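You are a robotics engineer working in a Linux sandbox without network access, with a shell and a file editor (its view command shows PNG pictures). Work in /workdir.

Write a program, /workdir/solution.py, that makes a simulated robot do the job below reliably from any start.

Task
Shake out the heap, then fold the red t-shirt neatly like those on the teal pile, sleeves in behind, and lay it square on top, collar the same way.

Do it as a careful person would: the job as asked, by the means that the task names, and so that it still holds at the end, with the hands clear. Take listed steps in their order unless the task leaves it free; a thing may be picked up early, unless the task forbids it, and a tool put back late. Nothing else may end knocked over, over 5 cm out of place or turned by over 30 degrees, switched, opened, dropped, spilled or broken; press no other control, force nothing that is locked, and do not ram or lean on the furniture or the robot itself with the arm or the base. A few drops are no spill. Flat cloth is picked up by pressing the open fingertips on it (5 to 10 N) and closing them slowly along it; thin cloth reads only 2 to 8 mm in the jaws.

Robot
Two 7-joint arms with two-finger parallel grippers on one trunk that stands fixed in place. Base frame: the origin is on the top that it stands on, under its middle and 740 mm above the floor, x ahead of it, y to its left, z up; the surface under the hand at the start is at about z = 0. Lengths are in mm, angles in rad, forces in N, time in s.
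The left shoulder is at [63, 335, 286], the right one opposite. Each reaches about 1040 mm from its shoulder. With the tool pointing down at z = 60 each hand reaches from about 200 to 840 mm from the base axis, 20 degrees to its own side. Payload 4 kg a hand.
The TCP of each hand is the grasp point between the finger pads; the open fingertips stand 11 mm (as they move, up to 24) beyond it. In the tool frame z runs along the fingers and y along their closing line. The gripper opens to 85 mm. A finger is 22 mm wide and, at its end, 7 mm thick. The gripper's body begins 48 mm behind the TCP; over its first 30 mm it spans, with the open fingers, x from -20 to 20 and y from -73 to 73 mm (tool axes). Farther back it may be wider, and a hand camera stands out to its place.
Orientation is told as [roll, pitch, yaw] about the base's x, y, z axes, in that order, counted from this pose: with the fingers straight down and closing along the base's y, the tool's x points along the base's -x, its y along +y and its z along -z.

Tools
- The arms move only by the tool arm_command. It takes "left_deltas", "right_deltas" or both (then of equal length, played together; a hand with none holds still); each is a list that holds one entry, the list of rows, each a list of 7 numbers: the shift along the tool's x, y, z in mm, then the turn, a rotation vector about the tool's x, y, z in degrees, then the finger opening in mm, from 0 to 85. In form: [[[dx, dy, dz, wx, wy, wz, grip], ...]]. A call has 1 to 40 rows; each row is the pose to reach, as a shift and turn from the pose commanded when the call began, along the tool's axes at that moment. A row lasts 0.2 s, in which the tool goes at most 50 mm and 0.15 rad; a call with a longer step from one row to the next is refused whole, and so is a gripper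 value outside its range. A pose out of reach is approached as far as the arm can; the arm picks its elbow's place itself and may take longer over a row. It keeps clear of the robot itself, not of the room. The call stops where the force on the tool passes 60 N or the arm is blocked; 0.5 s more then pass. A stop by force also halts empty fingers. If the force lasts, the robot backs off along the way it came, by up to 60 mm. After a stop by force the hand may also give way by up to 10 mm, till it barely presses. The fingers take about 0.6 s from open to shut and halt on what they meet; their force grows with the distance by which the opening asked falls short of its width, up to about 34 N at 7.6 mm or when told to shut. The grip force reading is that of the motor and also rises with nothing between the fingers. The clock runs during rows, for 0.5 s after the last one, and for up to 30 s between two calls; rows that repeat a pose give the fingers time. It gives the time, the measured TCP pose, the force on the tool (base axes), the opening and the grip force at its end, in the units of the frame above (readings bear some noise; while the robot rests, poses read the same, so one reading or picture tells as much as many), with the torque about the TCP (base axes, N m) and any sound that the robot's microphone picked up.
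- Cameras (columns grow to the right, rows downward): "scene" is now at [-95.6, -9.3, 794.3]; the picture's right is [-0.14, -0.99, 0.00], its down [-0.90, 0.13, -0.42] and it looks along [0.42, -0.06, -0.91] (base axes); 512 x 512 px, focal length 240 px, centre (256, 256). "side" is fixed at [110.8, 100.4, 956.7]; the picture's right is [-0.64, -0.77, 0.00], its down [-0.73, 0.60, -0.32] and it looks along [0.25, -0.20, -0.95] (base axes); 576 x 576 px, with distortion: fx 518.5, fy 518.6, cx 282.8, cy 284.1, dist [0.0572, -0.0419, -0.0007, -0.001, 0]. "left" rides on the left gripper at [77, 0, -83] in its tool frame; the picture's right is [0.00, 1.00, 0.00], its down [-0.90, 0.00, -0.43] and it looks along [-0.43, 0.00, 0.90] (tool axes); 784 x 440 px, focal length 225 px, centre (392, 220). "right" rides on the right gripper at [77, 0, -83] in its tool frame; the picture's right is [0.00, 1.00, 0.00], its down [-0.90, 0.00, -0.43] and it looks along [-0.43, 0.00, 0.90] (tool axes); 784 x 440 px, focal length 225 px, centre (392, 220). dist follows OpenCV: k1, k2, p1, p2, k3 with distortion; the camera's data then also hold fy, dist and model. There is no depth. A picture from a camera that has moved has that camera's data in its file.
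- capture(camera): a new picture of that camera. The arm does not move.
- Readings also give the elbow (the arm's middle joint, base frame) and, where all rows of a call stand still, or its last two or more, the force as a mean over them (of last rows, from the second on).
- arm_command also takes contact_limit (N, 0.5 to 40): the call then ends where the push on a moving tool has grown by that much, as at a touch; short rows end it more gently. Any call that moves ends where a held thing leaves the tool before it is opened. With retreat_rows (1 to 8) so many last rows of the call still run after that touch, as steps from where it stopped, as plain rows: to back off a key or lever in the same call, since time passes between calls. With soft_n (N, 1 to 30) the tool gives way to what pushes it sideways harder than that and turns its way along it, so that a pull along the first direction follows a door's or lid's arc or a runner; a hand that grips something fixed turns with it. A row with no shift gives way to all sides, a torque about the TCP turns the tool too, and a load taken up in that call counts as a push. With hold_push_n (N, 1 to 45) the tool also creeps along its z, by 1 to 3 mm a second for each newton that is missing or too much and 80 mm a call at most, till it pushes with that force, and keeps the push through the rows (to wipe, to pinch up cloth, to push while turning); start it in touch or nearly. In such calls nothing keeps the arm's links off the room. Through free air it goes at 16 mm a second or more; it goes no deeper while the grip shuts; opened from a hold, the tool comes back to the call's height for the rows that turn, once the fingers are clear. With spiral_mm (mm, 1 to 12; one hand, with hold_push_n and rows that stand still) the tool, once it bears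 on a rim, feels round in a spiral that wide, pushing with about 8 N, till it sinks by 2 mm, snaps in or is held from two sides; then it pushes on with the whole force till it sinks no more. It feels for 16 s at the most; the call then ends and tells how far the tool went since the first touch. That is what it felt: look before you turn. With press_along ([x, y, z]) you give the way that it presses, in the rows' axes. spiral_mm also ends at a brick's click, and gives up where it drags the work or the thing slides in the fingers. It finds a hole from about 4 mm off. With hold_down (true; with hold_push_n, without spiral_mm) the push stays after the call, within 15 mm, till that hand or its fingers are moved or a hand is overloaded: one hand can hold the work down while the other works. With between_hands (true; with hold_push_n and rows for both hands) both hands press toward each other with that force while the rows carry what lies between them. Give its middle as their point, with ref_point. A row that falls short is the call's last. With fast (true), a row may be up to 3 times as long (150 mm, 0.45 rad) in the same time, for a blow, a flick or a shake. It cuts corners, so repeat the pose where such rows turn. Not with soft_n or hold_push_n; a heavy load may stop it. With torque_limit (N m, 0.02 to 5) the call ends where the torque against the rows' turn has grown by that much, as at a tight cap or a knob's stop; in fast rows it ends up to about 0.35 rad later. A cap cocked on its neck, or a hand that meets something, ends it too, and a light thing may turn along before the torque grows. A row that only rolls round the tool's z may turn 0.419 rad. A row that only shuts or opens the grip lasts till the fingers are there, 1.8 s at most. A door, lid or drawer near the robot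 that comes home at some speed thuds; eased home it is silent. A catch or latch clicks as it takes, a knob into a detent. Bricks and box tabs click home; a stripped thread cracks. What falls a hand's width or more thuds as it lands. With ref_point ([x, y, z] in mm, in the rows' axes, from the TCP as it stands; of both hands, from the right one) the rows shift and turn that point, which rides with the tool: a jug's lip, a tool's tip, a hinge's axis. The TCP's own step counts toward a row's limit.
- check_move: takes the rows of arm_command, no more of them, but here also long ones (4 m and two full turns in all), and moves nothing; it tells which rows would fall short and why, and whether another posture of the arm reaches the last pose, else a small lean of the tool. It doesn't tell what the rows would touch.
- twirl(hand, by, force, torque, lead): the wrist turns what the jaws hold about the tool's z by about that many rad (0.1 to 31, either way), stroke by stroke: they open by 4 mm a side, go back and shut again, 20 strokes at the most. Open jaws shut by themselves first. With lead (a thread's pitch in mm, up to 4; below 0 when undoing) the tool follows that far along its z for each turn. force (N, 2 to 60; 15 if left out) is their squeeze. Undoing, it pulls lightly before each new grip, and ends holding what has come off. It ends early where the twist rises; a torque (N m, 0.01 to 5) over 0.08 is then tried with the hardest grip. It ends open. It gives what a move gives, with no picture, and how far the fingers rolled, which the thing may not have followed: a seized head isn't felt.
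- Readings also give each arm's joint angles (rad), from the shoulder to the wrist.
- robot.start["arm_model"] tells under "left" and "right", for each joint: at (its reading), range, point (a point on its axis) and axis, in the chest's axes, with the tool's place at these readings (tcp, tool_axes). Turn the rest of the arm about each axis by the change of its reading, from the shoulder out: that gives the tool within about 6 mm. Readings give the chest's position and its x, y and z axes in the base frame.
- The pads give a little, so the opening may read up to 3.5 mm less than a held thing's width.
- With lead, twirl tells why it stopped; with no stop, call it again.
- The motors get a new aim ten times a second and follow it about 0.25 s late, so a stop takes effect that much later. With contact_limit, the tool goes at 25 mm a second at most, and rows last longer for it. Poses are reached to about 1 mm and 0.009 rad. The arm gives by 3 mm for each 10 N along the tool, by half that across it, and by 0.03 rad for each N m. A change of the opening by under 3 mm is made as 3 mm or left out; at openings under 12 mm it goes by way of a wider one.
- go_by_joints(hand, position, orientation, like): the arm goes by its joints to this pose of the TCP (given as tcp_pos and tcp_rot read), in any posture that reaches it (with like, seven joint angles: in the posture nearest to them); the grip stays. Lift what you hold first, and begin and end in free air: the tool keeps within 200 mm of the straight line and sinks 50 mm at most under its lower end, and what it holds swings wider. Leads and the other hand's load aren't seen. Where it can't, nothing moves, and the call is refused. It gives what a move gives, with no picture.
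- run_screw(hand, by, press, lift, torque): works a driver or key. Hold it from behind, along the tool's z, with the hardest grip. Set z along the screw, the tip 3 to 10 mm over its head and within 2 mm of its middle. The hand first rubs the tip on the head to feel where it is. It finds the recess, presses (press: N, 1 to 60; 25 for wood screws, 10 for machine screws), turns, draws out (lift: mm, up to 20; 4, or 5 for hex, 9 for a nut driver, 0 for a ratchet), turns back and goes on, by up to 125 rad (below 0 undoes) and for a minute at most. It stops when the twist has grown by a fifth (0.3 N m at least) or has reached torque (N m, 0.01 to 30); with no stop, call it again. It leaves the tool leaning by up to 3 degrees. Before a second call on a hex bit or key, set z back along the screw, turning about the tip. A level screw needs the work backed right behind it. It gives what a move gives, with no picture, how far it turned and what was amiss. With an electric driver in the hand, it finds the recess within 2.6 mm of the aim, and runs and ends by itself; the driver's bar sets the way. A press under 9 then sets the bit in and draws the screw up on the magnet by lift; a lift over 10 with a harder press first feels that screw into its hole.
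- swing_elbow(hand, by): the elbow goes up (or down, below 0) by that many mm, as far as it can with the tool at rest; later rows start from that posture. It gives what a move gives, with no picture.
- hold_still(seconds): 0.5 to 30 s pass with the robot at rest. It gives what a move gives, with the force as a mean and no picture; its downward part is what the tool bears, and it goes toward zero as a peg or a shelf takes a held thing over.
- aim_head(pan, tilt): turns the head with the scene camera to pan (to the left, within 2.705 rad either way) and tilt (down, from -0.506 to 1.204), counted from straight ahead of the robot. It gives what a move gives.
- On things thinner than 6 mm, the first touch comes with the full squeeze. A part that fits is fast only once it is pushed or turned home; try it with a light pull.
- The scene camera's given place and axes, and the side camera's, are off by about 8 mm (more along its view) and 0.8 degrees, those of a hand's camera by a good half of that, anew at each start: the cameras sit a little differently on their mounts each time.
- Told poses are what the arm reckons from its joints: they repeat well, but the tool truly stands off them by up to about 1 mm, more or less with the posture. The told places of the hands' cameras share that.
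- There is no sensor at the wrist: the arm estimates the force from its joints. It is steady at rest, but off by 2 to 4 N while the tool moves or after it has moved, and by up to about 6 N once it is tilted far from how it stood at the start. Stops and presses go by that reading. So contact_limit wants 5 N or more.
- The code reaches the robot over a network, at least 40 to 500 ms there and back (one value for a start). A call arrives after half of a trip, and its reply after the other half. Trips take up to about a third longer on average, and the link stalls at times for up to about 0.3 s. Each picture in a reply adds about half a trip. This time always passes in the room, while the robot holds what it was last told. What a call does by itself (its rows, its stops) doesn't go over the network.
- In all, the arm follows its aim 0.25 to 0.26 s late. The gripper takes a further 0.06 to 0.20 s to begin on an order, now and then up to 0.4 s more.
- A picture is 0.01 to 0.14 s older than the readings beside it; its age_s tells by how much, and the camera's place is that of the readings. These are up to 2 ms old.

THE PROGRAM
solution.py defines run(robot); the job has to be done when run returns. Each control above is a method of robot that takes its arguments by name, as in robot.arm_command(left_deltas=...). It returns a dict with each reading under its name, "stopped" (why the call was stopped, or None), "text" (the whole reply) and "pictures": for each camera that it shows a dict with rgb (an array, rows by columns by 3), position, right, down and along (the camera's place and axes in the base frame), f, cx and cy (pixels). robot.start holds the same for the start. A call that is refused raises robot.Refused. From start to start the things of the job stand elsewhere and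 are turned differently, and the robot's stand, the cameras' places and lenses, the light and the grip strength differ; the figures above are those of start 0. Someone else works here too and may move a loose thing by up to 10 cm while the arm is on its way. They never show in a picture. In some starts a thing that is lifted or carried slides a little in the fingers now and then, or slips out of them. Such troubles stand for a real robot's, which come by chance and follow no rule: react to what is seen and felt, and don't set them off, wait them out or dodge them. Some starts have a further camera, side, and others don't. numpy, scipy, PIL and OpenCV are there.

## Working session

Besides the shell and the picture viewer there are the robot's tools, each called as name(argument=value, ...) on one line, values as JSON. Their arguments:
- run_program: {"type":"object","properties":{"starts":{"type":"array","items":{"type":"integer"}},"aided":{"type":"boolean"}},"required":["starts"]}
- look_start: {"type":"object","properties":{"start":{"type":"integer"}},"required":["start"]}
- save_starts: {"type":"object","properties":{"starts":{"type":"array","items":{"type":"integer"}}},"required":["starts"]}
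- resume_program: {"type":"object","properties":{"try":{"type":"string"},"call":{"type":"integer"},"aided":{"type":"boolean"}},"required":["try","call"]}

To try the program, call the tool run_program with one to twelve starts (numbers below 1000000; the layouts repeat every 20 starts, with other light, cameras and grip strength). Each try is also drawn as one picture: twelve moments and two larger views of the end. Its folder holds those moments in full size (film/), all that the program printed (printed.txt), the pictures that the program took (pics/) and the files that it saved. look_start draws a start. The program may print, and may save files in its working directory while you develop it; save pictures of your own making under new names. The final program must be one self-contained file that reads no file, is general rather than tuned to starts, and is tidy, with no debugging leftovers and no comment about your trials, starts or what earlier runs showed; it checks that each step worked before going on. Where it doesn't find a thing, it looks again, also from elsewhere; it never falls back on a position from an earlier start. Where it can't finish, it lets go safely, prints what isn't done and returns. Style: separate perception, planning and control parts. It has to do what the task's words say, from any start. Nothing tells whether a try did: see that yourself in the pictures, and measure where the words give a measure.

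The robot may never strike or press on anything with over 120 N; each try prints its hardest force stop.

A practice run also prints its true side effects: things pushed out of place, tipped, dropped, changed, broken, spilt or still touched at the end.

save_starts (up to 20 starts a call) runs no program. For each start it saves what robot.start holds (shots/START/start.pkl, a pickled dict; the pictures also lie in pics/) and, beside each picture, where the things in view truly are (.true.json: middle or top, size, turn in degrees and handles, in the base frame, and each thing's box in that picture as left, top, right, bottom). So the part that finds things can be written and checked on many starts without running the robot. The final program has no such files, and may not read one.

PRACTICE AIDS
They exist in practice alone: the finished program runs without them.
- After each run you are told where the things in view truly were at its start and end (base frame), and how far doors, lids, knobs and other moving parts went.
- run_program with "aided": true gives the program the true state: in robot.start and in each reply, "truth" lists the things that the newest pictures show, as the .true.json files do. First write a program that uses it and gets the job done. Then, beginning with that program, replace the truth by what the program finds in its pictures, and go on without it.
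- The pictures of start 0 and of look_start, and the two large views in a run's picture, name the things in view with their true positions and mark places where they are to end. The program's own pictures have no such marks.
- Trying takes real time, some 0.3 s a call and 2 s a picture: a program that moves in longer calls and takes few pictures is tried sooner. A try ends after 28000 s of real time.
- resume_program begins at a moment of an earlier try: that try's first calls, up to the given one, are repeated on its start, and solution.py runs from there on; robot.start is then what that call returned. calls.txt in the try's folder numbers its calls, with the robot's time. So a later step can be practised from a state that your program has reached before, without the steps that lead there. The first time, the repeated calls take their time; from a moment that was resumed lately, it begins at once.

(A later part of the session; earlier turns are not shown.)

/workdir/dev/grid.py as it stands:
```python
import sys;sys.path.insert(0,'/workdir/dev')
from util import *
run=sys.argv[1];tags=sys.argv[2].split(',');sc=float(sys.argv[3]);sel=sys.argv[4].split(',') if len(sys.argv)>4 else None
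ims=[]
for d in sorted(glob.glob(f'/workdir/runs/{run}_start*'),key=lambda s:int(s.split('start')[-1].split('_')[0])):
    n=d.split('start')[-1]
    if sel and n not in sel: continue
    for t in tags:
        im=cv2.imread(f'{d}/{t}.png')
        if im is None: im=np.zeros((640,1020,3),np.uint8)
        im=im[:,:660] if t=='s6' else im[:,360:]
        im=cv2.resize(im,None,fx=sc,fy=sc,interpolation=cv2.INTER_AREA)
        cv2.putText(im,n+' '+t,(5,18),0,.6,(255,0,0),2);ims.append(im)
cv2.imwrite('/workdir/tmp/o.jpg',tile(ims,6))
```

```bash
cd /workdir/dev/v2; cat motion.py control.py
```

```text
import itertools
from collections import namedtuple
import numpy as np
import cv2
from scipy.spatial.transform import Rotation

PI = np.pi
HANDS = ('left', 'right')
SHOULDER = {'left': np.array([62., 332., 286.]), 'right': np.array([62., -332., 286.])}
UPPER_ARM, FOREARM, HAND_LENGTH, TIP = 421., 314., 309.5, 24.
PARK = {'left': np.array([470., 470., 210., .3, 0, 0]), 'right': np.array([470., -470., 210., -.3, 0, 0])}
HAND_BALLS = np.array([(0, 0, -250, 45), (0, 0, -190, 45), (0, 0, -130, 42), (0, 35, -75, 30), (0, -35, -75, 30),
                       (0, 0, -10, 20), (77, 0, -90, 25), (55, 0, -175, 40)], float)
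RADII = np.r_[[50.] * 9, [45.] * 5, HAND_BALLS[:, 3]]
CRUISE = 130.
LEANS = np.array(list(itertools.product((-.6, -.45, -.3, -.2, -.1, 0, .1, .2, .3, .45, .6, .8, 1), (-.35, -.2, -.1, 0, .1, .2, .35))))
LEAN_CHANGE = 12 * ((LEANS[:, None] - LEANS) ** 2).sum(-1)

Plan = namedtuple('Plan', 'paths margin cost marks')


def wrap(angle):
    return (angle + PI) % (2 * PI) - PI


def heading(angle):
    return np.stack([np.cos(angle), np.sin(angle)], -1)


def azimuth(vector):
    return np.arctan2(vector[..., 1], vector[..., 0])


def norm(vector):
    return np.linalg.norm(vector, axis=-1)


def unit(vector):
    return vector / np.maximum(norm(vector), 1e-9)[..., None]


def across(vector):
    return np.stack([-vector[..., 1], vector[..., 0]], -1)


def place(frame, points):
    points, along = np.asarray(points, float), heading(frame[2])
    return np.asarray(frame[:2]) + points[..., :1] * across(along) + points[..., 1:] * along


def local(frame, points):
    offset, along = np.asarray(points, float) - frame[:2], heading(frame[2])
    return np.stack([offset @ across(along), offset @ along], -1)


def stance(point, z, yaw, lean=(0, 0)):
    return np.array([point[0], point[1], z, yaw, lean[0], lean[1]], float)


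def tool_pose(stances):
    flat = np.asarray(stances, float).reshape(-1, 6)
    zero = np.zeros(len(flat))
    turn = Rotation.from_rotvec(np.c_[flat[:, 5], -flat[:, 4], zero]) * Rotation.from_rotvec(np.c_[zero, zero, flat[:, 3]])
    axes = (turn.as_matrix() * [1, -1, -1]).reshape(np.shape(stances)[:-1] + (3, 3))
    return np.asarray(stances)[..., :3] - TIP * axes[..., 2], axes


def outward(hand, stances):
    return azimuth(stances[..., :2] - SHOULDER[hand][:2])


def arm_balls(hand, stances):
    """Spheres that cover the arm in its elbow-up posture, and its margin to its own limits."""
    tcp, axes = tool_pose(stances)
    shoulder = SHOULDER[hand]
    wrist = tcp - HAND_LENGTH * axes[..., 2]
    offset = wrist - shoulder
    span = norm(offset)
    held = np.clip(span, 120, UPPER_ARM + FOREARM - 1)
    rise = (np.arctan2(offset[..., 2], norm(offset[..., :2]))
            + np.arccos((UPPER_ARM ** 2 + held ** 2 - FOREARM ** 2) / (2 * UPPER_ARM * held)))[..., None]
    elbow = shoulder + UPPER_ARM * np.concatenate([unit(offset[..., :2]) * np.cos(rise), np.sin(rise)], -1)
    bend = np.arccos(np.clip((unit(wrist - elbow) * axes[..., 2]).sum(-1), -1, 1))
    ahead = (offset[..., :2] * unit(tcp[..., :2] - shoulder[:2])).sum(-1)
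    roll = np.abs(stances[..., 3] - outward(hand, wrist))
    elbow, wrist = elbow[..., None, :], wrist[..., None, :]
    balls = np.concatenate([shoulder * [[1, 1, .3], [1, 1, .65]] + 0 * elbow,
                            shoulder + (elbow - shoulder) * np.linspace(0, 1, 7)[:, None],
                            elbow + (wrist - elbow) * np.linspace(.2, 1, 5)[:, None],
                            tcp[..., None, :] + HAND_BALLS[:, :3] @ np.swapaxes(axes, -1, -2)], -2).astype(np.float32)
    post = (norm(balls[..., :2] - [15, 0]) - RADII - 45).min(-1)
    own = gap(balls[..., -6:, :], balls[..., :4, :], RADII[-6:], RADII[:4])
    return balls, np.minimum.reduce([span - 245, 732 - span, (2.03 - bend) * 250, ahead - 100, post, own, (3. - roll) * 100])


def gap(first, second, first_radii=RADII, second_radii=RADII):
    squares = (first ** 2).sum(-1)[..., :, None] + (second ** 2).sum(-1)[..., None, :] - 2 * first @ np.swapaxes(second, -1, -2)
    return (np.sqrt(np.abs(squares)) - (first_radii[:, None] + second_radii).astype(np.float32)).min((-1, -2))


def clearance(paths):
    """The margin of each row of the arms' paths, in mm."""
    arms = [arm_balls(hand, path) for hand, path in paths.items()]
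    margins = arms[0][1]
    if len(arms) == 2:
        margins = np.minimum(np.minimum(margins, arms[1][1]), gap(arms[0][0], arms[1][0]))
    return margins


class LeanChoice:
    """The ways in which one hand may lean off a path, with the cheapest smooth choice among them."""

    def __init__(self, hand, path, firmness, pinching):
        radial = heading(outward(hand, path))[:, None]
        self.options = np.repeat(path[:, None], len(LEANS), 1)
        self.options[..., 4:] += radial * LEANS[:, :1] + across(radial) * LEANS[:, 1:]
        self.balls, self.margins = arm_balls(hand, self.options)
        self.effort = firmness[:, None] * (LEANS ** 2).sum(1)
        if pinching:
            sideways = np.abs(self.options[0, :, 4:] @ across(heading(path[0, 3])))
            self.effort[0] += 150 * sideways ** 2
            self.margins[0] = np.minimum(self.margins[0], 200 * np.minimum(.36 - sideways, .7 - norm(self.options[0, :, 4:])))

    def choose(self, obstacle=None):
        margins = self.margins if obstacle is None else np.minimum(self.margins, gap(self.balls, obstacle[:, None]))
        costs = self.effort + (np.maximum(40 - margins, 0) / 12) ** 2 + np.maximum(12 - margins, 0)
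        total, steps = costs[0], []
        for cost in costs[1:]:
            through = total + LEAN_CHANGE
            steps.append(through.argmin(1))
            total = through.min(1) + cost
        picks = [total.argmin()]
        for step in steps[::-1]:
            picks.append(step[picks[-1]])
        chosen = (np.arange(len(costs)), picks[::-1])
        self.path, self.body = self.options[chosen], self.balls[chosen]
        self.cost, self.margin = total.min(), margins[chosen].min()
        return self


def lean_to_reach(hand, stances):
    return LeanChoice(hand, stances, np.ones(len(stances)), False).choose().path


def densify(paths, step=45., with_marks=False):
    counts = 1
    for path in paths.values():
        change = np.diff(path, axis=0)
        length = np.maximum(norm(np.diff(tool_pose(path)[0], axis=0)), norm(change[:, :3]))
        counts = np.maximum(counts, np.ceil(np.maximum(length, norm(change[:, 3:]) * 335) / step).astype(int))
    times = np.concatenate([[0]] + [leg + np.arange(1, n + 1) / n for leg, n in enumerate(counts)])
    rows = {hand: np.stack([np.interp(times, np.arange(len(path)), column) for column in path.T], 1)
            for hand, path in paths.items()}
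    return (rows, np.r_[0, np.cumsum(counts)]) if with_marks else rows


def assign_hands(tracks, hands=None, pinching=True):
    """Gives each track a hand, a way round and a lean; returns the paths, their margin, cost and waypoint rows."""
    rows, marks = densify(dict(enumerate(np.array(tracks, float))), 100, True)
    firmness = np.where(rows[0][:, 2] < 90, 8., 3.)
    choices = {}
    for hand, (index, path) in itertools.product(hands or HANDS, rows.items()):
        roll = path[:, 3] - outward(hand, path)
        middle = np.floor((roll.max() + roll.min()) / 2 / PI)
        choices[hand, index] = [LeanChoice(hand, path - [0, 0, 0, PI * flips, 0, 0], firmness, pinching).choose()
                                for flips in (middle, middle + 1) if np.abs(roll - PI * flips).max() < 3.1]
    teams = [(sum(arm.cost for arm in team), order, team)
             for order in ([hands] if hands else itertools.permutations(HANDS, len(rows)))
             for team in itertools.product(*(choices[hand, index] for index, hand in enumerate(order)))]
    best = Plan(None, -np.inf, np.inf, marks)
    for bound, order, team in sorted(teams, key=lambda item: item[0]):
        if bound >= best.cost:
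            break
        for arm in team:
            arm.choose()
        if len(team) == 2 and gap(team[0].body, team[1].body).min() < 40:
            for turn in (0, 1, 0, 1):
                team[turn].choose(team[1 - turn].body)
        cost = sum(arm.cost + .05 * np.abs(arm.path[:, 3] - outward(hand, arm.path)).max() for hand, arm in zip(order, team))
        if cost < best.cost:
            best = Plan({hand: arm.path for hand, arm in zip(order, team)}, min(arm.margin for arm in team), cost, marks)
    return best


def route(hand, start, goal):
    share = np.linspace(0, 1, 7)
    path = start + (goal - start) * share[:, None]
    ends = np.array([start, goal])
    radii = norm(ends[:, :2] - SHOULDER[hand][:2])
    angles = outward(hand, ends)
    path[:, :2] = SHOULDER[hand][:2] + heading(np.interp(share, (0, 1), angles)) * np.interp(share, (0, 1), radii)[:, None]
    path[:, 2] = np.interp(share, (0, 1), np.maximum(ends[:, 2], CRUISE))
    return np.vstack([start, lean_to_reach(hand, path), goal])


def plan_travel(now, goals):
    final = {**now, **goals}
    parked = {hand: PARK[hand] for hand in HANDS}
    left, right = {'left': final['left']}, {'right': final['right']}
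    park_left, park_right = {'left': PARK['left']}, {'right': PARK['right']}
    best = (-np.inf, None)
    for stages in ([goals], [left, right], [right, left], [parked, final], [park_left, right, left],
                   [park_right, left, right], [park_left, park_right, left, right], [park_left, park_right, right, left],
                   [park_right, park_left, left, right], [park_right, park_left, right, left]):
        at, moves, margin = dict(now), [], np.inf
        for stage in stages:
            stage = {hand: goal for hand, goal in stage.items() if np.abs(goal - at[hand]).max() > .01}
            if stage:
                rows = densify({hand: route(hand, at[hand], goal) for hand, goal in stage.items()}, 4.5)
                moves.append(thin(rows))
                margins = clearance({**{hand: at[hand][None] for hand in HANDS}, **moves[-1]})
                if margins.min() < min(margins[0], margins[-1]) - 3:
                    margin = min(margin, margins.min())
                at.update(stage)
        if margin > best[0] + 3:
            best = (margin, moves)
        if margin > 20:
            break
    return best[1], best[0]


def thin(rows, step=44.):
    length = np.maximum.reduce([np.maximum(norm(np.diff(tool_pose(path)[0], axis=0)), norm(np.diff(path[:, 3:], axis=0)) * 335)
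                                for path in rows.values()])
    covered = np.r_[0, np.cumsum(length + 1e-6)]
    marks = np.linspace(0, covered[-1], int(covered[-1] / step) + 2)
    return {hand: np.stack([np.interp(marks, covered, column) for column in path.T], 1) for hand, path in rows.items()}
from motion import *
import time
_f=open('log.txt','w')
def print(*a):
    _f.write(' '.join(str(x) for x in a)+'\n');_f.flush()
DOWN = np.diag([-1., 1., -1.])


class Trouble(Exception):
    pass


def joint_angles(model, chest, tcp, axes, guess):
    points, spins = np.array(model['point']) + chest, unit(np.array(model['axis']))
    angles, limits = np.array(guess, float), np.array(model['range'])
    for step in range(60):
        turn, shift, places, ways = np.eye(3), np.zeros(3), [], []
        for point, spin, joint in zip(points, spins, Rotation.from_rotvec(spins * (angles - model['at'])[:, None]).as_matrix()):
            places.append(turn @ point + shift)
            ways.append(turn @ spin)
            shift, turn = shift + turn @ (point - joint @ point), turn @ joint
        reached = turn @ (model['tcp'] + chest) + shift
        error = np.r_[(tcp - reached) / 300, Rotation.from_matrix(axes @ np.array(model['tool_axes']) @ turn.T).as_rotvec()]
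        jacobian = np.vstack([np.cross(ways, reached - np.array(places)).T / 300, np.transpose(ways)])
        inverse = jacobian.T @ np.linalg.inv(jacobian @ jacobian.T + 1e-3 * np.eye(6))
        change = inverse @ error - (np.eye(7) - inverse @ jacobian)[:, 2] * .3 * angles[2] * (step < 50)
        angles = np.clip(angles + change * min(1, .3 / max(np.abs(change).max(), 1e-9)), *limits.T)
    return angles


class Arms:
    def __init__(self, robot):
        self.robot, self.state = robot, robot.start
        self.at, self.opening = {}, dict.fromkeys(HANDS, 85.)

    def log(s,t0,what):
        st=s.state
        print('#%d %s real %.1f clk %.1f'%(s.robot._n-1,what,time.time()-t0,st['clock']),st['stopped'] or '',*['%s %s F%s w%s/%s'%(h[0],[round(x) for x in st[h+'_tcp_pos']],[round(x) for x in st[h+'_wrist_force']],st[h+'_grip_width'],st[h+'_grasp_force']) for h in HANDS])
        print('      q',*[[round(x,2) for x in st[h+'_joint angles']] for h in HANDS],*[(np.round(np.array(st[h+'_elbow'])-arm_balls(h,s.at[h])[0][8])).tolist() for h in HANDS if h in s.at and 0])
        for l in st['text'].split('\n'):
            if not l.startswith(('left_','right_','clock','chest','head')) and 'allow a turn' not in l: print('    !',l)

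    def measured(self, hand):
        return np.array(self.state[hand + '_tcp_pos'], float), Rotation.from_euler('xyz', self.state[hand + '_tcp_rot']).as_matrix() @ DOWN

    def resync(self, hand):
        tcp, axes = self.measured(hand)
        fingers = axes[:, 2]
        lean = unit(fingers[:2]) * np.arccos(np.clip(-fingers[2], -1, 1))
        yaw = azimuth(Rotation.from_rotvec([-lean[1], lean[0], 0]).apply(axes[:, 0]))
        now = np.r_[tcp + TIP * fingers, yaw, lean]
        now[3] = outward(hand, now) + wrap(yaw - outward(hand, now))
        self.at[hand] = now

    def go_by_joints(self, hand, goal):
        tcp, axes = tool_pose(goal)
        model = self.robot.start['arm_model'][hand]
        guess = [outward(hand, goal) * model['axis'][0][2], .5, 0, 1.4, 0, 1.2, 0]
        like = joint_angles(model, np.array(self.robot.start['chest position']), tcp, axes, guess)
        t0=time.time()
        self.state = self.robot.go_by_joints(hand=hand, position=tcp.tolist(), like=like.tolist(),
                                             orientation=Rotation.from_matrix(axes @ DOWN).as_euler('xyz').tolist())
        self.log(t0,'joints')
        self.at[hand] = goal.copy()

    def send(self, rows, opening=None, what='', **options):
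        count = len(next(iter(rows.values())))
        openings = {hand: np.broadcast_to(self.opening[hand] if opening is None else opening, count) for hand in rows}
        for first in range(0, count, 40):
            part, deltas = slice(first, first + 40), {}
            for hand, path in rows.items():
                tcp, axes = tool_pose(path[part])
                base, base_axes = tool_pose(self.at[hand])
                turns = np.degrees(Rotation.from_matrix(base_axes.T @ axes).as_rotvec())
                deltas[hand + '_deltas'] = [np.c_[(tcp - base) @ base_axes, turns, openings[hand][part]].tolist()]
            t0=time.time()
            self.state = self.robot.arm_command(**deltas, **options)
            self.log(t0,what+' %d'%len(tcp))
            astray = bool(self.state['stopped']) or 'out of reach' in self.state['text']
            for hand, path in rows.items():
                self.at[hand], self.opening[hand] = path[part][-1].copy(), float(openings[hand][part][-1])
                (tcp, axes), (aim, aim_axes) = self.measured(hand), tool_pose(self.at[hand])
                force = np.array(self.state[hand + '_wrist_force'])
                if 'hold_push_n' in options:
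                    self.at[hand][:3] += aim_axes[:, 2] * ((tcp - aim) @ aim_axes[:, 2] + 2)
                elif norm(tcp - aim) > 15 or Rotation.from_matrix(axes.T @ aim_axes).magnitude() > .1:
                    astray = True
                elif norm(force) < 4:
                    self.at[hand][:3] += (tcp - aim) / 2
            if astray:
                for hand in rows:
                    self.resync(hand)
                raise Trouble(self.state['stopped'] or 'a hand fell short of its aim')

    def follow(self, paths, step=45., **options):
        rows = densify({hand: np.vstack([self.at[hand], path]) for hand, path in paths.items()}, step)
        self.send({hand: path[1:] for hand, path in rows.items()}, **options)

    def travel(self, goals, opening=None):
        moves, margin = plan_travel(self.at, goals)
        print('   travel',len(moves),'margin %.0f'%margin)
        if margin < -5:
            raise Trouble('no clear way for the arms')
        for rows in moves:
            self.send({hand: path[1:] for hand, path in rows.items()}, opening,what='travel')

    def stay(self, hands, openings, **options):
        self.send({hand: np.array([self.at[hand]] * len(openings)) for hand in hands}, openings, **options)

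    def pinch(self, spots, opening=35., height=7.):
        self.travel({**{hand: PARK[hand] for hand in HANDS if hand not in spots and self.opening[hand] > 0},
                     **{hand: spot + [0, 0, height, 0, 0, 0] for hand, spot in spots.items()}}, opening)
        self.stay(spots, [opening] * 2, hold_push_n=7,what='press')
        self.stay(spots, [opening, 0], hold_push_n=7,what='pinch')
        self.send({hand: self.at[hand] + np.outer([4, 5, 6], [0, 0, 1, 0, 0, 0]) for hand in spots},what='ease')

    def release(self, hands, opening=32.):
        rows = {}
        for hand in hands:
            back = np.r_[-tool_pose(self.at[hand])[1][:, 2], 0, 0, 0]
            rows[hand] = self.at[hand] + np.outer([0, 0, 12, 40], back)
        self.send(rows, opening,what='release')
```

```bash
cd /workdir/dev/v2; cat see.py gest.py exp.py grid.py
```

```text
from motion import *
from scipy.ndimage import gaussian_filter1d, map_coordinates

CELL, FAR, LEFT = 2., 900., 760.
GRID = np.stack(np.meshgrid(np.arange(FAR, -60, -CELL), np.arange(LEFT, -LEFT, -CELL), indexing='ij'), -1)
COLLAR = np.array([(-90, 26), (-63, 14), (-53, 0), (-30, 10), (0, 14), (30, 10), (53, 0), (63, 14), (90, 26)], float)


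def project(picture, points):
    offset = points - np.asarray(picture['position'])
    depth = offset @ np.asarray(picture['along'])
    scale = picture['f'] / np.maximum(depth, 1e-3)
    return np.stack([offset @ np.asarray(picture['right']) * scale + picture['cx'],
                     offset @ np.asarray(picture['down']) * scale + picture['cy']], -1)


def sample(image, points):
    points = np.asarray(points, float)
    return map_coordinates(image, [(FAR - points[..., 0]) / CELL, (LEFT - points[..., 1]) / CELL], order=1, mode='nearest')


def disc(radius):
    size = 2 * int(round(radius / CELL)) + 1
    return cv2.getStructuringElement(cv2.MORPH_ELLIPSE, (size, size))


def largest(mask):
    contours = cv2.findContours(mask.astype(np.uint8), cv2.RETR_EXTERNAL, cv2.CHAIN_APPROX_NONE)[0]
    filled = np.zeros(mask.shape, np.uint8)
    if not contours:
        return filled, np.zeros((0, 2))
    contour = max(contours, key=cv2.contourArea)
    cv2.drawContours(filled, [contour], 0, 1, -1)
    return filled, GRID[contour[:, 0, 1], contour[:, 0, 0]]


def even_steps(line, step):
    covered = np.r_[0, np.cumsum(norm(np.diff(line, axis=0)))]
    marks = np.arange(0, covered[-1], step)
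    return np.stack([np.interp(marks, covered, column) for column in line.T], 1)


class View:
    def __init__(self, picture, height):
        pixels = project(picture, np.dstack([GRID, np.full(GRID.shape[:2], height)])).astype(np.float32) - .5
        rows, columns = picture['rgb'].shape[:2]
        self.seen = (pixels > 1).all(-1) & (pixels < [columns - 2, rows - 2]).all(-1)
        self.raw = cv2.remap(picture['rgb'], np.clip(pixels, -9, 9999), None, cv2.INTER_CUBIC)
        rgb = cv2.GaussianBlur(self.raw.astype(np.float32), (0, 0), .7) + 4
        near = rgb[self.seen & (norm(GRID - [350, 0]) < 330)]
        near = near[near.max(1) < 1.45 * near.min(1)]
        self.table_colour = np.median(near[near.sum(1) >= np.median(near.sum(1))], 0)
        self.rgb = rgb / self.table_colour
        red, green, blue = self.rgb.transpose(2, 0, 1)
        self.yellow = self.seen & (green > 1.6 * blue) & (red > 1.7 * blue) & (green > .6)
        self.red = self.seen & (red > 1.55 * green) & (red > 1.5 * blue) & (green < 1.3 * blue)
        self.teal = self.seen & (green > 1.35 * red) & (blue > 1.35 * red)


class Shape:
    def __init__(self, mask):
        mask = cv2.morphologyEx(mask.astype(np.uint8), cv2.MORPH_CLOSE, disc(2))
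        self.mask, contour = largest(cv2.morphologyEx(mask, cv2.MORPH_OPEN, disc(2)))
        self.points = GRID[self.mask > 0]
        self.area = len(self.points) * CELL ** 2
        contour = gaussian_filter1d(contour, 1., axis=0, mode='wrap')
        if (across(contour) * np.roll(contour, -1, 0)).sum() < 0:
            contour = contour[::-1]
        self.outline = even_steps(np.vstack([contour, contour[:1]]), CELL)
        self.depth = CELL * (cv2.distanceTransform(self.mask, cv2.DIST_L2, 5) - cv2.distanceTransform(1 - self.mask, cv2.DIST_L2, 5))


def collar_candidates(shape):
    """Stretches of the outline ranked by their likeness to a neckline: (misfit, frame, span)."""
    outline = shape.outline[:, 0] + 1j * shape.outline[:, 1]
    count, found = len(outline), []
    for span in np.arange(88., 128., 4.):
        model = COLLAR.copy()
        model[:, 0] = np.where(np.abs(model[:, 0]) <= 53, model[:, 0] * span / 106, model[:, 0] + np.sign(model[:, 0]) * (span / 2 - 53))
        model = gaussian_filter1d(even_steps(model, CELL), 1.2, axis=0, mode='nearest')
        model = even_steps(model, CELL)
        model = model[:, 1] + 1j * model[:, 0]
        model = model[::-1]
        weight = np.where(np.abs(np.abs(model.imag) - span / 2) < 16, 2., 1.)
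        weight /= weight.sum()
        stretch = outline[(np.arange(count)[:, None] + np.arange(len(model))) % count]
        middle, centre = stretch @ weight, model @ weight
        turn = (stretch - middle[:, None]) @ (weight * np.conj(model - centre))
        turn /= np.abs(turn)
        misfit = np.sqrt(np.abs(stretch - middle[:, None] - turn[:, None] * (model - centre)) ** 2 @ weight) + abs(span - 106) * .02
        origin = middle - turn * centre
        found += [(misfit[i], np.array([origin[i].real, origin[i].imag, np.angle(turn[i])]), span) for i in np.argsort(misfit)[:25]]
    ranked = []
    for candidate in sorted(found, key=lambda item: item[0]):
        if all(norm(candidate[1][:2] - other[1][:2]) > 35 for other in ranked):
            ranked.append(candidate)
    return ranked


def hem_candidates(shape):
    """Stretches of the outline ranked by their likeness to a hem with its two sides: (misfit, frame, width)."""
    outline = shape.outline[:, 0] + 1j * shape.outline[:, 1]
    count, found = len(outline), []
    for width in np.arange(270., 340., 6.):
        model = even_steps(np.array([(130, width / 2), (0, width / 2), (0, -width / 2), (130, -width / 2)]), CELL)
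        model = even_steps(gaussian_filter1d(model, 2., axis=0, mode='nearest'), CELL) @ [1, 1j]
        stretch = outline[(np.arange(count)[:, None] + np.arange(len(model))) % count]
        middle, centre = stretch.mean(1), model.mean()
        turn = (stretch - middle[:, None]) @ np.conj(model - centre)
        turn /= np.abs(turn)
        misfit = np.sqrt((np.abs(stretch - middle[:, None] - turn[:, None] * (model - centre)) ** 2).mean(1))
        origin = middle - turn * centre
        found += [(misfit[i], np.array([origin[i].real, origin[i].imag, np.angle(turn[i])]), width) for i in np.argsort(misfit)[:60]]
    ranked = []
    for candidate in sorted(found, key=lambda item: item[0]):
        if all(norm(candidate[1][:2] - other[1][:2]) > 80 for other in ranked):
            ranked.append(candidate)
    return ranked


def corner_candidates(shape, inset=18.):
    """Pinch points just inside the outline's corners, sharp and outlying ones first: (point, inward direction)."""
    kernel = disc(40).astype(np.float32)
    share = sample(cv2.filter2D(shape.mask.astype(np.float32), -1, kernel / kernel.sum()), shape.outline)
    reach = norm(shape.outline - shape.points.mean(0))
    corners = []
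    for tip in shape.outline[np.argsort(2 * share - reach / reach.max())]:
        if all(norm(tip - other) > 50 for other in corners):
            corners.append(tip)
    return [step_inside(shape, tip, inset) for tip in corners[:6]]


def step_inside(shape, tip, inset):
    inward = unit(shape.points[norm(shape.points - tip) < 40].mean(0) - tip)
    return tip + inward * inset, inward
from motion import *


def carry(grips, goals, turn, trail, hang, yaws, base=0., lead=(0, 0), drag=30., end_lean=.5, end_z=14.):
    grips, goals = np.atleast_2d(grips), np.atleast_2d(goals)
    start, end = grips.mean(0), goals.mean(0)
    top = base + hang + 20
    above = end + trail * (hang + drag)
    lifted = start + np.asarray(lead) * hang * .5
    steps = [(start, 0, 0, 0), (start + (lifted - start) * .3, .4 * hang, 0, 0), (lifted, .9 * hang, .15, 0),
             ((lifted + above) / 2, top, .6, 0), (above, top, 1, 0),
             (end + trail * (.85 * hang + drag * .7), base + .82 * hang, 1, 0),
             (end + trail * (.5 * hang + drag * .4), base + .4 * hang + 5, 1, .4),
             (end + trail * .18 * hang, base + end_z + .06 * hang, 1, 1), (end, base + end_z, 1, 1)]
    tracks = []
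    for grip, goal, yaw in zip(grips, goals, yaws):
        first = local((*start, 0), grip)
        last = local((*end, turn), goal)
        tracks.append([stance(place((*middle, turn * share), first + (last - first) * share), z, yaw + turn * share,
                              trail * end_lean * lean) for middle, z, share, lean in steps])
    return np.array(tracks)


def turn_over(grips, goals, yaws, end_z, rise=.75, end_lean=0.):
    tracks = []
    for grip, goal, yaw, z in zip(grips, goals, yaws, end_z):
        way = goal - grip
        tracks.append([stance(grip + way * (1 - np.cos(phase)) / 2, (rise * norm(way) / 2 + 8) * np.sin(phase) + z * phase / PI,
                              yaw, -unit(way) * end_lean * phase / PI) for phase in np.linspace(0, PI, 9)])
    return np.array(tracks)


def tuck(grips, inward, yaws, over=0., end_lean=.6):
    steps = [(0, 0, 0), (20, 70, 0), (70, 130, 0), (130, 165, 0), (138, 120, .2), (110, 65, .7), (55, 32, 1), (-over, 16, 1)]
    return np.array([[stance(grip + inward * shift, z, yaw, inward * end_lean * lean) for shift, z, lean in steps]
                     for grip, yaw in zip(grips, yaws)])
from control import *
from control import print
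from see import *
from gest import *
import os,traceback
v=lambda *a:np.array(a,float)
def start_no(): return int(os.getcwd().split('start')[-1].split('_')[0])
def px(P): return np.stack([(LEFT-P[...,1])/CELL,(FAR-P[...,0])/CELL],-1)
class Body:
    def __init__(s,shape,frame):
        frame=np.array(frame,float)
        for _ in range(3):
            q=local(frame,shape.points);L=np.percentile(q[np.abs(q[:,0])<50,1],99.5)
            band=q[(q[:,1]>L-90)&(q[:,1]<L-25),0]
        s.frame=frame;s.shape=shape
    def hem(s,a):
        q=local(s.frame,s.shape.points);return q[np.abs(q[:,0]-a)<10,1].max()
    def top(s,a):
        q=local(s.frame,s.shape.points);return q[np.abs(q[:,0]-a)<4,1].min()
    def side(s,sg,d0,d1):
        o=local(s.frame,s.shape.points);return sg*np.median([(sg*o[np.abs(o[:,1]-d)<3,0]).max() for d in np.linspace(d0,d1,7)])
    def align(s,offset=0):
        for _ in range(3):
            L=s.hem(0);m=(s.side(1,L-80,L-25)+s.side(-1,L-80,L-25))/2-offset
            s.frame[2]+=np.arctan2(m,L-50)
        return s
class X:
    def __init__(s,robot):
        s.r=robot;s.a=Arms(robot);s.n=0;s.truth(robot.start)
    def truth(s,r):
        for t in r.get('truth',[]):
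            if 'neck' in t: s.t=t
            elif t['centre'][2]>25: s.pile=t
    def cap(s,cam):
        r=s.r.capture(camera=cam);s.truth(r);print('#%d'%(s.r._n-1),cam,{k:s.t[k] for k in('own_corners','neck','lies_open','top_z','corners')});return r['pictures'][cam]
    def look(s,tag,c=(440,-50),z=380,h=4,hand='right'):
        o='left' if hand=='right' else 'right'
        s.a.travel({o:PARK[o],hand:lean_to_reach(hand,stance(v(*c)+[20,0],z,0,(.1,0))[None])[0]},85)
        pic=s.cap(hand);V=View(pic,h);S=Shape(V.red|V.yellow)
        g=np.stack(np.meshgrid(np.arange(c[0]+300,c[0]-300,-1.),np.arange(c[1]+300,c[1]-300,-1.),[h],indexing='ij'),-1)[:,:,0]
        s.im=cv2.remap(pic['rgb'],(project(pic,g)-.5).astype(np.float32),None,cv2.INTER_CUBIC)[:,:,::-1].copy();s.c=v(*c)
        s.n+=1;s.name='s%d.png'%s.n;cv2.putText(s.im,'%s z%d o%.2f'%(tag,s.t['top_z'],s.t['lies_open']),(5,590),0,.9,(0,0,0),2);cv2.imwrite(s.name,s.im)
        s.V=V;s.S=S;return S
    def mark(s,P):
        for p in np.atleast_2d(P): cv2.circle(s.im,(int(s.c[1]+300-p[1]),int(s.c[0]+300-p[0])),6,(255,0,0),-1)
        cv2.imwrite(s.name,s.im)
    def collar(s,expect=None):
        c=collar_candidates(s.S)
        c=[k for k in c if norm(place(k[1],(0,27))-s.t['neck'][:2])<35 and (expect is None or abs(wrap(k[1][2]-expect[2]))<.4)]
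        print('collar',c[:1],expect)
        if c and c[0][0]<5: return c[0][1]
        if expect is None: raise Trouble('no collar')
        return np.array(expect)
    def plan(s,tracks,hands=None,release=True):
        T=np.array(tracks,float)
        if release:
            back=np.zeros((len(T),1,6));back[:,0,:3]=-40*tool_pose(T[:,-1])[1][...,2]
            T=np.concatenate([T,T[:,-1:]+back],1)
        return assign_hands(T,hands)
    def do(s,plan,what,opening=35,height=7,step=45,shake=None,release=True,wide=32):
        W=plan.paths;print('GESTURE',what,W and list(W),'clearance %.0f cost %.0f'%(plan.margin,plan.cost))
        if plan.margin<-5: raise Trouble('tight')
        if s.n: s.mark([w[0,:2] for w in W.values()])
        s.a.pinch({h:w[0] for h,w in W.items()},opening,height)
        k=plan.marks[shake] if shake else 0;e=plan.marks[-2] if release else plan.marks[-1]
        if shake:
            s.a.follow({h:w[1:k+1] for h,w in W.items()},step,what=what)
            d=np.r_[unit(sum(w[e,:2]-w[k,:2] for w in W.values())),0,0,0,0]
            s.a.send({h:w[k]+np.outer([60,-10,60,-10,60,0,0],d) for h,w in W.items()},fast=True,what='shake')
        s.a.follow({h:w[k+1:e+1] for h,w in W.items()},step,what=what)
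        if release: s.a.send({h:w[e]+np.outer([0,0,.3,1],w[-1]-w[e]) for h,w in W.items()},wide,what='release')
        return W
    def begin(s):
        s.r.aim_head(pan=0,tilt=0.95)
        s.a.go_by_joints('left',PARK['left']);s.a.go_by_joints('right',v(300,-50,300,0,0,0))
        V=View(s.cap('right'),6);s.S=Shape(V.red|V.yellow)
    def diag(s):
        a=s.a
        for p,u in corner_candidates(s.S):
            y=azimuth(u)
            plan=s.plan([[stance(p,0,y),stance(p+[60,0],200,y),stance((420,190),510,y),stance((420,150),450,y),stance((420,-40),190,y),stance((420,-270),30,y)]],['right'],False)
            if plan.margin>10 and plan.cost<15: break
        s.do(plan,'draw',release=False)
        V=View(s.cap('scene'),5);S=Shape(V.red|V.yellow);B=S.points
        d=norm(B-v(420,-270));p,u=step_inside(S,B[d>d.max()-6].mean(0),16);L=norm(p-v(420,-270))/2;yl=wrap(azimuth(u)*2)/2
        a.pinch({'left':stance(p,0,yl)});yr=a.at['right'][3]
        a.follow({h:lean_to_reach(h,np.array([(x,g*L-30,z,y,0,0) for x,z in((420,330),(560,320),(560,250),(420,80),(290,12))])) for h,g,y in(('left',1,yl),('right',-1,yr))},what='diag')
        a.release(HANDS);s.look('diag',(440,-30))
    def flatten(s,A=135,centre=(440,-40)):
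        for attempt in range(5):
            c=collar_candidates(s.S)[0];h=hem_candidates(s.S)[0];up=s.V.yellow[s.S.mask>0].sum()>40
            print('STATE collar %.1f hem %.1f area %.2f up %s'%(c[0],h[0],s.S.area/147e3,up))
            opts=[]
            if c[0]<3.6:
                f=c[1]
                if h[0]<9 and up and s.S.area>.75*147e3: return Body(s.S,f).align()
                b=Body(s.S,f);G=np.array([(g*A,b.top(g*A)+14) for g in(1,-1)]);P=place(f,G);w=norm(P[0]-P[1])/2+2;d=G[:,1].mean()
                if s.S.area<.75*147e3: up=True
                k=1 if up else -1
                for th in(1.6,1.9,-1.6,-1.9):
                    goal=np.r_[v(*centre)-heading(th)*220,th]
                    opts.append(s.plan(carry(P,place(goal,[(k*w,d),(-k*w,d)]),wrap(th+(0 if up else PI)-f[2]),heading(th),440-d,[f[2]-.35,f[2]+.35],lead=heading(f[2])*.6,drag=10)))
                what='spread'
            elif h[0]<9:
                f=h[1];b=Body(s.S,f);G=[b.side(g,20,70)-g*28 for g in(1,-1)];P=place(f,[(a,b.top(a)+15) for a in G]);w=norm(P[0]-P[1])/2+2;k=1 if up else -1
                for th in(1.6,1.9,-1.6,-1.9):
                    goal=np.r_[v(*centre)-heading(th)*220,th]
                    opts.append(s.plan(carry(P,place(goal,[(k*w,15),(-k*w,15)]),wrap(th+(0 if up else PI)-f[2]),heading(th),425,[f[2]+PI/2]*2,lead=heading(f[2])*.6,drag=10)))
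                what='hem'
            else:
                s.diag();continue
            s.do(min(opts,key=lambda p:p.cost),what,shake=4);s.look(what)
        raise Trouble('not flat')
import sys;sys.path.insert(0,'/workdir/dev')
from util import *
run=sys.argv[1];sc=float(sys.argv[2]);n=int(sys.argv[3]);sel=sys.argv[4].split(',') if len(sys.argv)>4 and sys.argv[4]!='-' else None
first=int(sys.argv[5]) if len(sys.argv)>5 else 1
ims=[]
for d in sorted(glob.glob(f'/workdir/runs/{run}_start*'),key=lambda s:int(s.split('start')[-1].split('_')[0])):
    k=d.split('start')[-1]
    if sel and k not in sel: continue
    for t in range(first,60):
        if not os.path.exists(f'{d}/s{t}.png'): break
        im=cv2.resize(cv2.imread(f'{d}/s{t}.png'),None,fx=sc,fy=sc,interpolation=cv2.INTER_AREA)
        cv2.putText(im,'%s.%d'%(k,t),(5,18),0,.6,(255,0,0),2);ims.append(im)
cv2.imwrite('/workdir/tmp/o.jpg',tile(ims,n),[cv2.IMWRITE_JPEG_QUALITY,85])
```

run_program(starts=[0,3,4,5,6,7,10,12,14,16,17,18], aided=true)

```text
start 0: the program ran to its end; ended at 151 s after 54 calls; force stops 0; side effects: child tee is still touched; picture: runs/010_start0/film.png
truly, at the start (base frame, mm): small red t-shirt middle [196.0, -40.0, 33.0], its own corners (two of the hem, then the upper outer ends) [[121.0, -44.0, 2.0], [182.0, -39.0, 2.0], [236.0, -142.0, 1.0], [141.0, 30.0, 1.0]], the middle of its top edge [279.0, -53.0, 9.0], 19% lying open
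truly, at the end (base frame, mm): small red t-shirt middle [475.0, 45.0, 12.0], its own corners (two of the hem, then the upper outer ends) [[571.0, 111.0, 13.0], [507.0, 168.0, 10.0], [550.0, 43.0, 8.0], [526.0, 39.0, 17.0]], the middle of its top edge [482.0, 144.0, 2.0], 28% lying open; folded teal t-shirt middle [342.0, 458.0, 31.0], turned 103.0 degrees; folded teal t-shirt middle [343.0, 448.0, 10.0], turned 101.0 degrees

start 3: the program ran to its end; ended at 240 s after 83 calls; force stops 0; side effects: child tee is still touched; picture: runs/010_start3/film.png
truly, at the start (base frame, mm): small red t-shirt middle [184.0, -60.0, 33.0], its own corners (two of the hem, then the upper outer ends) [[259.0, -56.0, 2.0], [198.0, -61.0, 2.0], [144.0, 42.0, 1.0], [239.0, -130.0, 1.0]], the middle of its top edge [101.0, -47.0, 9.0], 20% lying open
truly, at the end (base frame, mm): small red t-shirt middle [462.0, 53.0, 14.0], its own corners (two of the hem, then the upper outer ends) [[563.0, 132.0, 13.0], [461.0, 147.0, 29.0], [512.0, 50.0, 16.0], [498.0, 41.0, 29.0]], the middle of its top edge [494.0, 147.0, 2.0], 26% lying open; folded teal t-shirt middle [334.0, 429.0, 31.0], turned 110.0 degrees; folded teal t-shirt middle [337.0, 424.0, 10.0], turned 108.0 degrees

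start 4: the program ran to its end; ended at 158 s after 45 calls; force stops 0; side effects: none; picture: runs/010_start4/film.png
truly, at the start (base frame, mm): small red t-shirt middle [196.0, -40.0, 33.0], its own corners (two of the hem, then the upper outer ends) [[121.0, -44.0, 2.0], [182.0, -39.0, 2.0], [236.0, -142.0, 1.0], [141.0, 30.0, 1.0]], the middle of its top edge [279.0, -53.0, 9.0], 19% lying open; folded teal t-shirt middle [335.0, 443.0, 31.0], turned 99.0 degrees; folded teal t-shirt middle [335.0, 435.0, 10.0], turned 96.0 degrees
truly, at the end (base frame, mm): small red t-shirt middle [418.0, -30.0, 9.0], its own corners (two of the hem, then the upper outer ends) [[459.0, -265.0, 4.0], [323.0, -221.0, 6.0], [510.0, 50.0, 14.0], [489.0, 62.0, 27.0]], the middle of its top edge [472.0, 155.0, 2.0], 48% lying open

start 5: the program ran to its end; ended at 165 s after 54 calls; force stops 0; side effects: none; picture: runs/010_start5/film.png
truly, at the start (base frame, mm): small red t-shirt middle [196.0, -40.0, 33.0], its own corners (two of the hem, then the upper outer ends) [[121.0, -44.0, 2.0], [182.0, -39.0, 2.0], [236.0, -142.0, 1.0], [141.0, 30.0, 1.0]], the middle of its top edge [279.0, -53.0, 9.0], 19% lying open; folded teal t-shirt middle [343.0, 419.0, 31.0], turned 72.0 degrees; folded teal t-shirt middle [344.0, 414.0, 10.0], turned 69.0 degrees
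truly, at the end (base frame, mm): small red t-shirt middle [451.0, 119.0, 14.0], its own corners (two of the hem, then the upper outer ends) [[423.0, 160.0, 17.0], [521.0, 195.0, 9.0], [431.0, 135.0, 15.0], [513.0, 138.0, 24.0]], the middle of its top edge [461.0, 227.0, 3.0], 26% lying open; folded teal t-shirt middle [344.0, 414.0, 10.0], turned 69.0 degrees; folded teal t-shirt middle [343.0, 419.0, 31.0], turned 72.0 degrees

start 6: the program ran to its end; ended at 153 s after 44 calls; force stops 0; side effects: child tee is still touched; picture: runs/010_start6/film.png
truly, at the start (base frame, mm): small red t-shirt middle [184.0, -60.0, 33.0], its own corners (two of the hem, then the upper outer ends) [[259.0, -56.0, 2.0], [198.0, -61.0, 2.0], [144.0, 42.0, 1.0], [239.0, -130.0, 1.0]], the middle of its top edge [101.0, -47.0, 9.0], 20% lying open
truly, at the end (base frame, mm): small red t-shirt middle [443.0, -46.0, 56.0], its own corners (two of the hem, then the upper outer ends) [[586.0, 70.0, 205.0], [286.0, 55.0, 195.0], [305.0, -79.0, 30.0], [606.0, -89.0, 31.0]], the middle of its top edge [440.0, -85.0, 6.0], 49% lying open; folded teal t-shirt middle [341.0, 444.0, 31.0], turned 86.0 degrees; folded teal t-shirt middle [343.0, 445.0, 10.0], turned 83.0 degrees

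start 7: the program ran to its end; ended at 155 s after 55 calls; force stops 0; side effects: child tee is still touched; picture: runs/010_start7/film.png
truly, at the start (base frame, mm): small red t-shirt middle [196.0, -40.0, 33.0], its own corners (two of the hem, then the upper outer ends) [[121.0, -44.0, 2.0], [182.0, -39.0, 2.0], [236.0, -142.0, 1.0], [141.0, 30.0, 1.0]], the middle of its top edge [279.0, -53.0, 9.0], 19% lying open; folded teal t-shirt middle [344.0, 374.0, 31.0], turned 118.0 degrees; folded teal t-shirt middle [348.0, 376.0, 10.0], turned 115.0 degrees
truly, at the end (base frame, mm): small red t-shirt middle [497.0, 79.0, 13.0], its own corners (two of the hem, then the upper outer ends) [[550.0, 143.0, 55.0], [486.0, 156.0, 39.0], [570.0, 90.0, 8.0], [544.0, 57.0, 13.0]], the middle of its top edge [503.0, 162.0, 2.0], 23% lying open; folded teal t-shirt middle [344.0, 374.0, 31.0], turned 118.0 degrees; folded teal t-shirt middle [348.0, 376.0, 10.0], turned 115.0 degrees

start 10: the program ran to its end; ended at 154 s after 49 calls; force stops 0; side effects: child tee is still touched; picture: runs/010_start10/film.png
truly, at the start (base frame, mm): small red t-shirt middle [196.0, -40.0, 33.0], its own corners (two of the hem, then the upper outer ends) [[121.0, -44.0, 2.0], [182.0, -39.0, 2.0], [236.0, -142.0, 1.0], [141.0, 30.0, 1.0]], the middle of its top edge [279.0, -53.0, 9.0], 19% lying open; folded teal t-shirt middle [356.0, 338.0, 31.0], turned 70.0 degrees; folded teal t-shirt middle [358.0, 331.0, 10.0], turned 67.0 degrees
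truly, at the end (base frame, mm): small red t-shirt middle [408.0, -42.0, 30.0], its own corners (two of the hem, then the upper outer ends) [[426.0, -240.0, 8.0], [323.0, -206.0, 15.0], [458.0, -5.0, 86.0], [365.0, -12.0, 23.0]], the middle of its top edge [488.0, 12.0, 93.0], 34% lying open; folded teal t-shirt middle [356.0, 338.0, 31.0], turned 70.0 degrees; folded teal t-shirt middle [358.0, 331.0, 10.0], turned 67.0 degrees

start 12: the program ran to its end; ended at 67 s after 23 calls; force stops 0; side effects: child tee is still touched; picture: runs/010_start12/film.png
truly, at the start (base frame, mm): small red t-shirt middle [184.0, -60.0, 33.0], its own corners (two of the hem, then the upper outer ends) [[259.0, -56.0, 2.0], [198.0, -61.0, 2.0], [144.0, 42.0, 1.0], [239.0, -130.0, 1.0]], the middle of its top edge [101.0, -47.0, 9.0], 20% lying open; folded teal t-shirt middle [351.0, 407.0, 31.0], turned 118.0 degrees
truly, at the end (base frame, mm): small red t-shirt middle [437.0, -236.0, 230.0], its own corners (two of the hem, then the upper outer ends) [[300.0, -176.0, 446.0], [575.0, -260.0, 455.0], [600.0, -267.0, 98.0], [262.0, -203.0, 106.0]], the middle of its top edge [434.0, -226.0, 39.0], 15% lying open

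start 14: the program ran to its end; ended at 144 s after 46 calls; force stops 0; side effects: none; picture: runs/010_start14/film.png
truly, at the start (base frame, mm): small red t-shirt middle [184.0, -60.0, 33.0], its own corners (two of the hem, then the upper outer ends) [[259.0, -56.0, 2.0], [198.0, -61.0, 2.0], [144.0, 42.0, 1.0], [239.0, -130.0, 1.0]], the middle of its top edge [101.0, -47.0, 9.0], 20% lying open; folded teal t-shirt middle [347.0, 346.0, 31.0], turned 64.0 degrees; folded teal t-shirt middle [349.0, 337.0, 10.0], turned 61.0 degrees
truly, at the end (base frame, mm): small red t-shirt middle [379.0, -63.0, 9.0], its own corners (two of the hem, then the upper outer ends) [[412.0, 119.0, 2.0], [305.0, 136.0, 12.0], [551.0, -116.0, 7.0], [462.0, -164.0, 20.0]], the middle of its top edge [335.0, -263.0, 7.0], 50% lying open; folded teal t-shirt middle [347.0, 346.0, 31.0], turned 64.0 degrees; folded teal t-shirt middle [349.0, 337.0, 10.0], turned 61.0 degrees

start 16: the program ran to its end; ended at 59 s after 18 calls; force stops 0; side effects: none; picture: runs/010_start16/film.png
truly, at the start (base frame, mm): small red t-shirt middle [184.0, -60.0, 33.0], its own corners (two of the hem, then the upper outer ends) [[259.0, -56.0, 2.0], [198.0, -61.0, 2.0], [144.0, 42.0, 1.0], [239.0, -130.0, 1.0]], the middle of its top edge [101.0, -47.0, 9.0], 20% lying open
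truly, at the end (base frame, mm): small red t-shirt middle [429.0, 151.0, 19.0], its own corners (two of the hem, then the upper outer ends) [[359.0, 75.0, 2.0], [568.0, 188.0, 2.0], [288.0, 195.0, 2.0], [351.0, 196.0, 1.0]], the middle of its top edge [485.0, 243.0, 20.0], 28% lying open; folded teal t-shirt middle [352.0, 387.0, 31.0], turned 107.0 degrees; folded teal t-shirt middle [353.0, 380.0, 10.0], turned 104.0 degrees

start 17: the program ran to its end; ended at 160 s after 52 calls; force stops 0; side effects: none; picture: runs/010_start17/film.png
truly, at the start (base frame, mm): small red t-shirt middle [196.0, -40.0, 33.0], its own corners (two of the hem, then the upper outer ends) [[121.0, -44.0, 2.0], [182.0, -39.0, 2.0], [236.0, -142.0, 1.0], [141.0, 30.0, 1.0]], the middle of its top edge [279.0, -53.0, 9.0], 19% lying open
truly, at the end (base frame, mm): small red t-shirt middle [367.0, 413.0, 56.0], its own corners (two of the hem, then the upper outer ends) [[282.0, 352.0, 43.0], [368.0, 512.0, 21.0], [327.0, 445.0, 43.0], [270.0, 382.0, 43.0]], the middle of its top edge [267.0, 492.0, 44.0], 34% lying open; folded teal t-shirt middle [351.0, 417.0, 31.0], turned 64.0 degrees; folded teal t-shirt middle [353.0, 409.0, 10.0], turned 61.0 degrees

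start 18: the program ran to its end; ended at 185 s after 59 calls; force stops 0; side effects: child tee is still touched; picture: runs/010_start18/film.png
truly, at the start (base frame, mm): small red t-shirt middle [184.0, -60.0, 33.0], its own corners (two of the hem, then the upper outer ends) [[259.0, -56.0, 2.0], [198.0, -61.0, 2.0], [144.0, 42.0, 1.0], [239.0, -130.0, 1.0]], the middle of its top edge [101.0, -47.0, 9.0], 20% lying open
truly, at the end (base frame, mm): small red t-shirt middle [432.0, -21.0, 9.0], its own corners (two of the hem, then the upper outer ends) [[420.0, 191.0, 6.0], [486.0, 207.0, 27.0], [446.0, -114.0, 24.0], [486.0, -133.0, 8.0]], the middle of its top edge [424.0, -213.0, 2.0], 49% lying open; folded teal t-shirt middle [348.0, 379.0, 10.0], turned 105.0 degrees; folded teal t-shirt middle [346.0, 386.0, 31.0], turned 108.0 degrees
```

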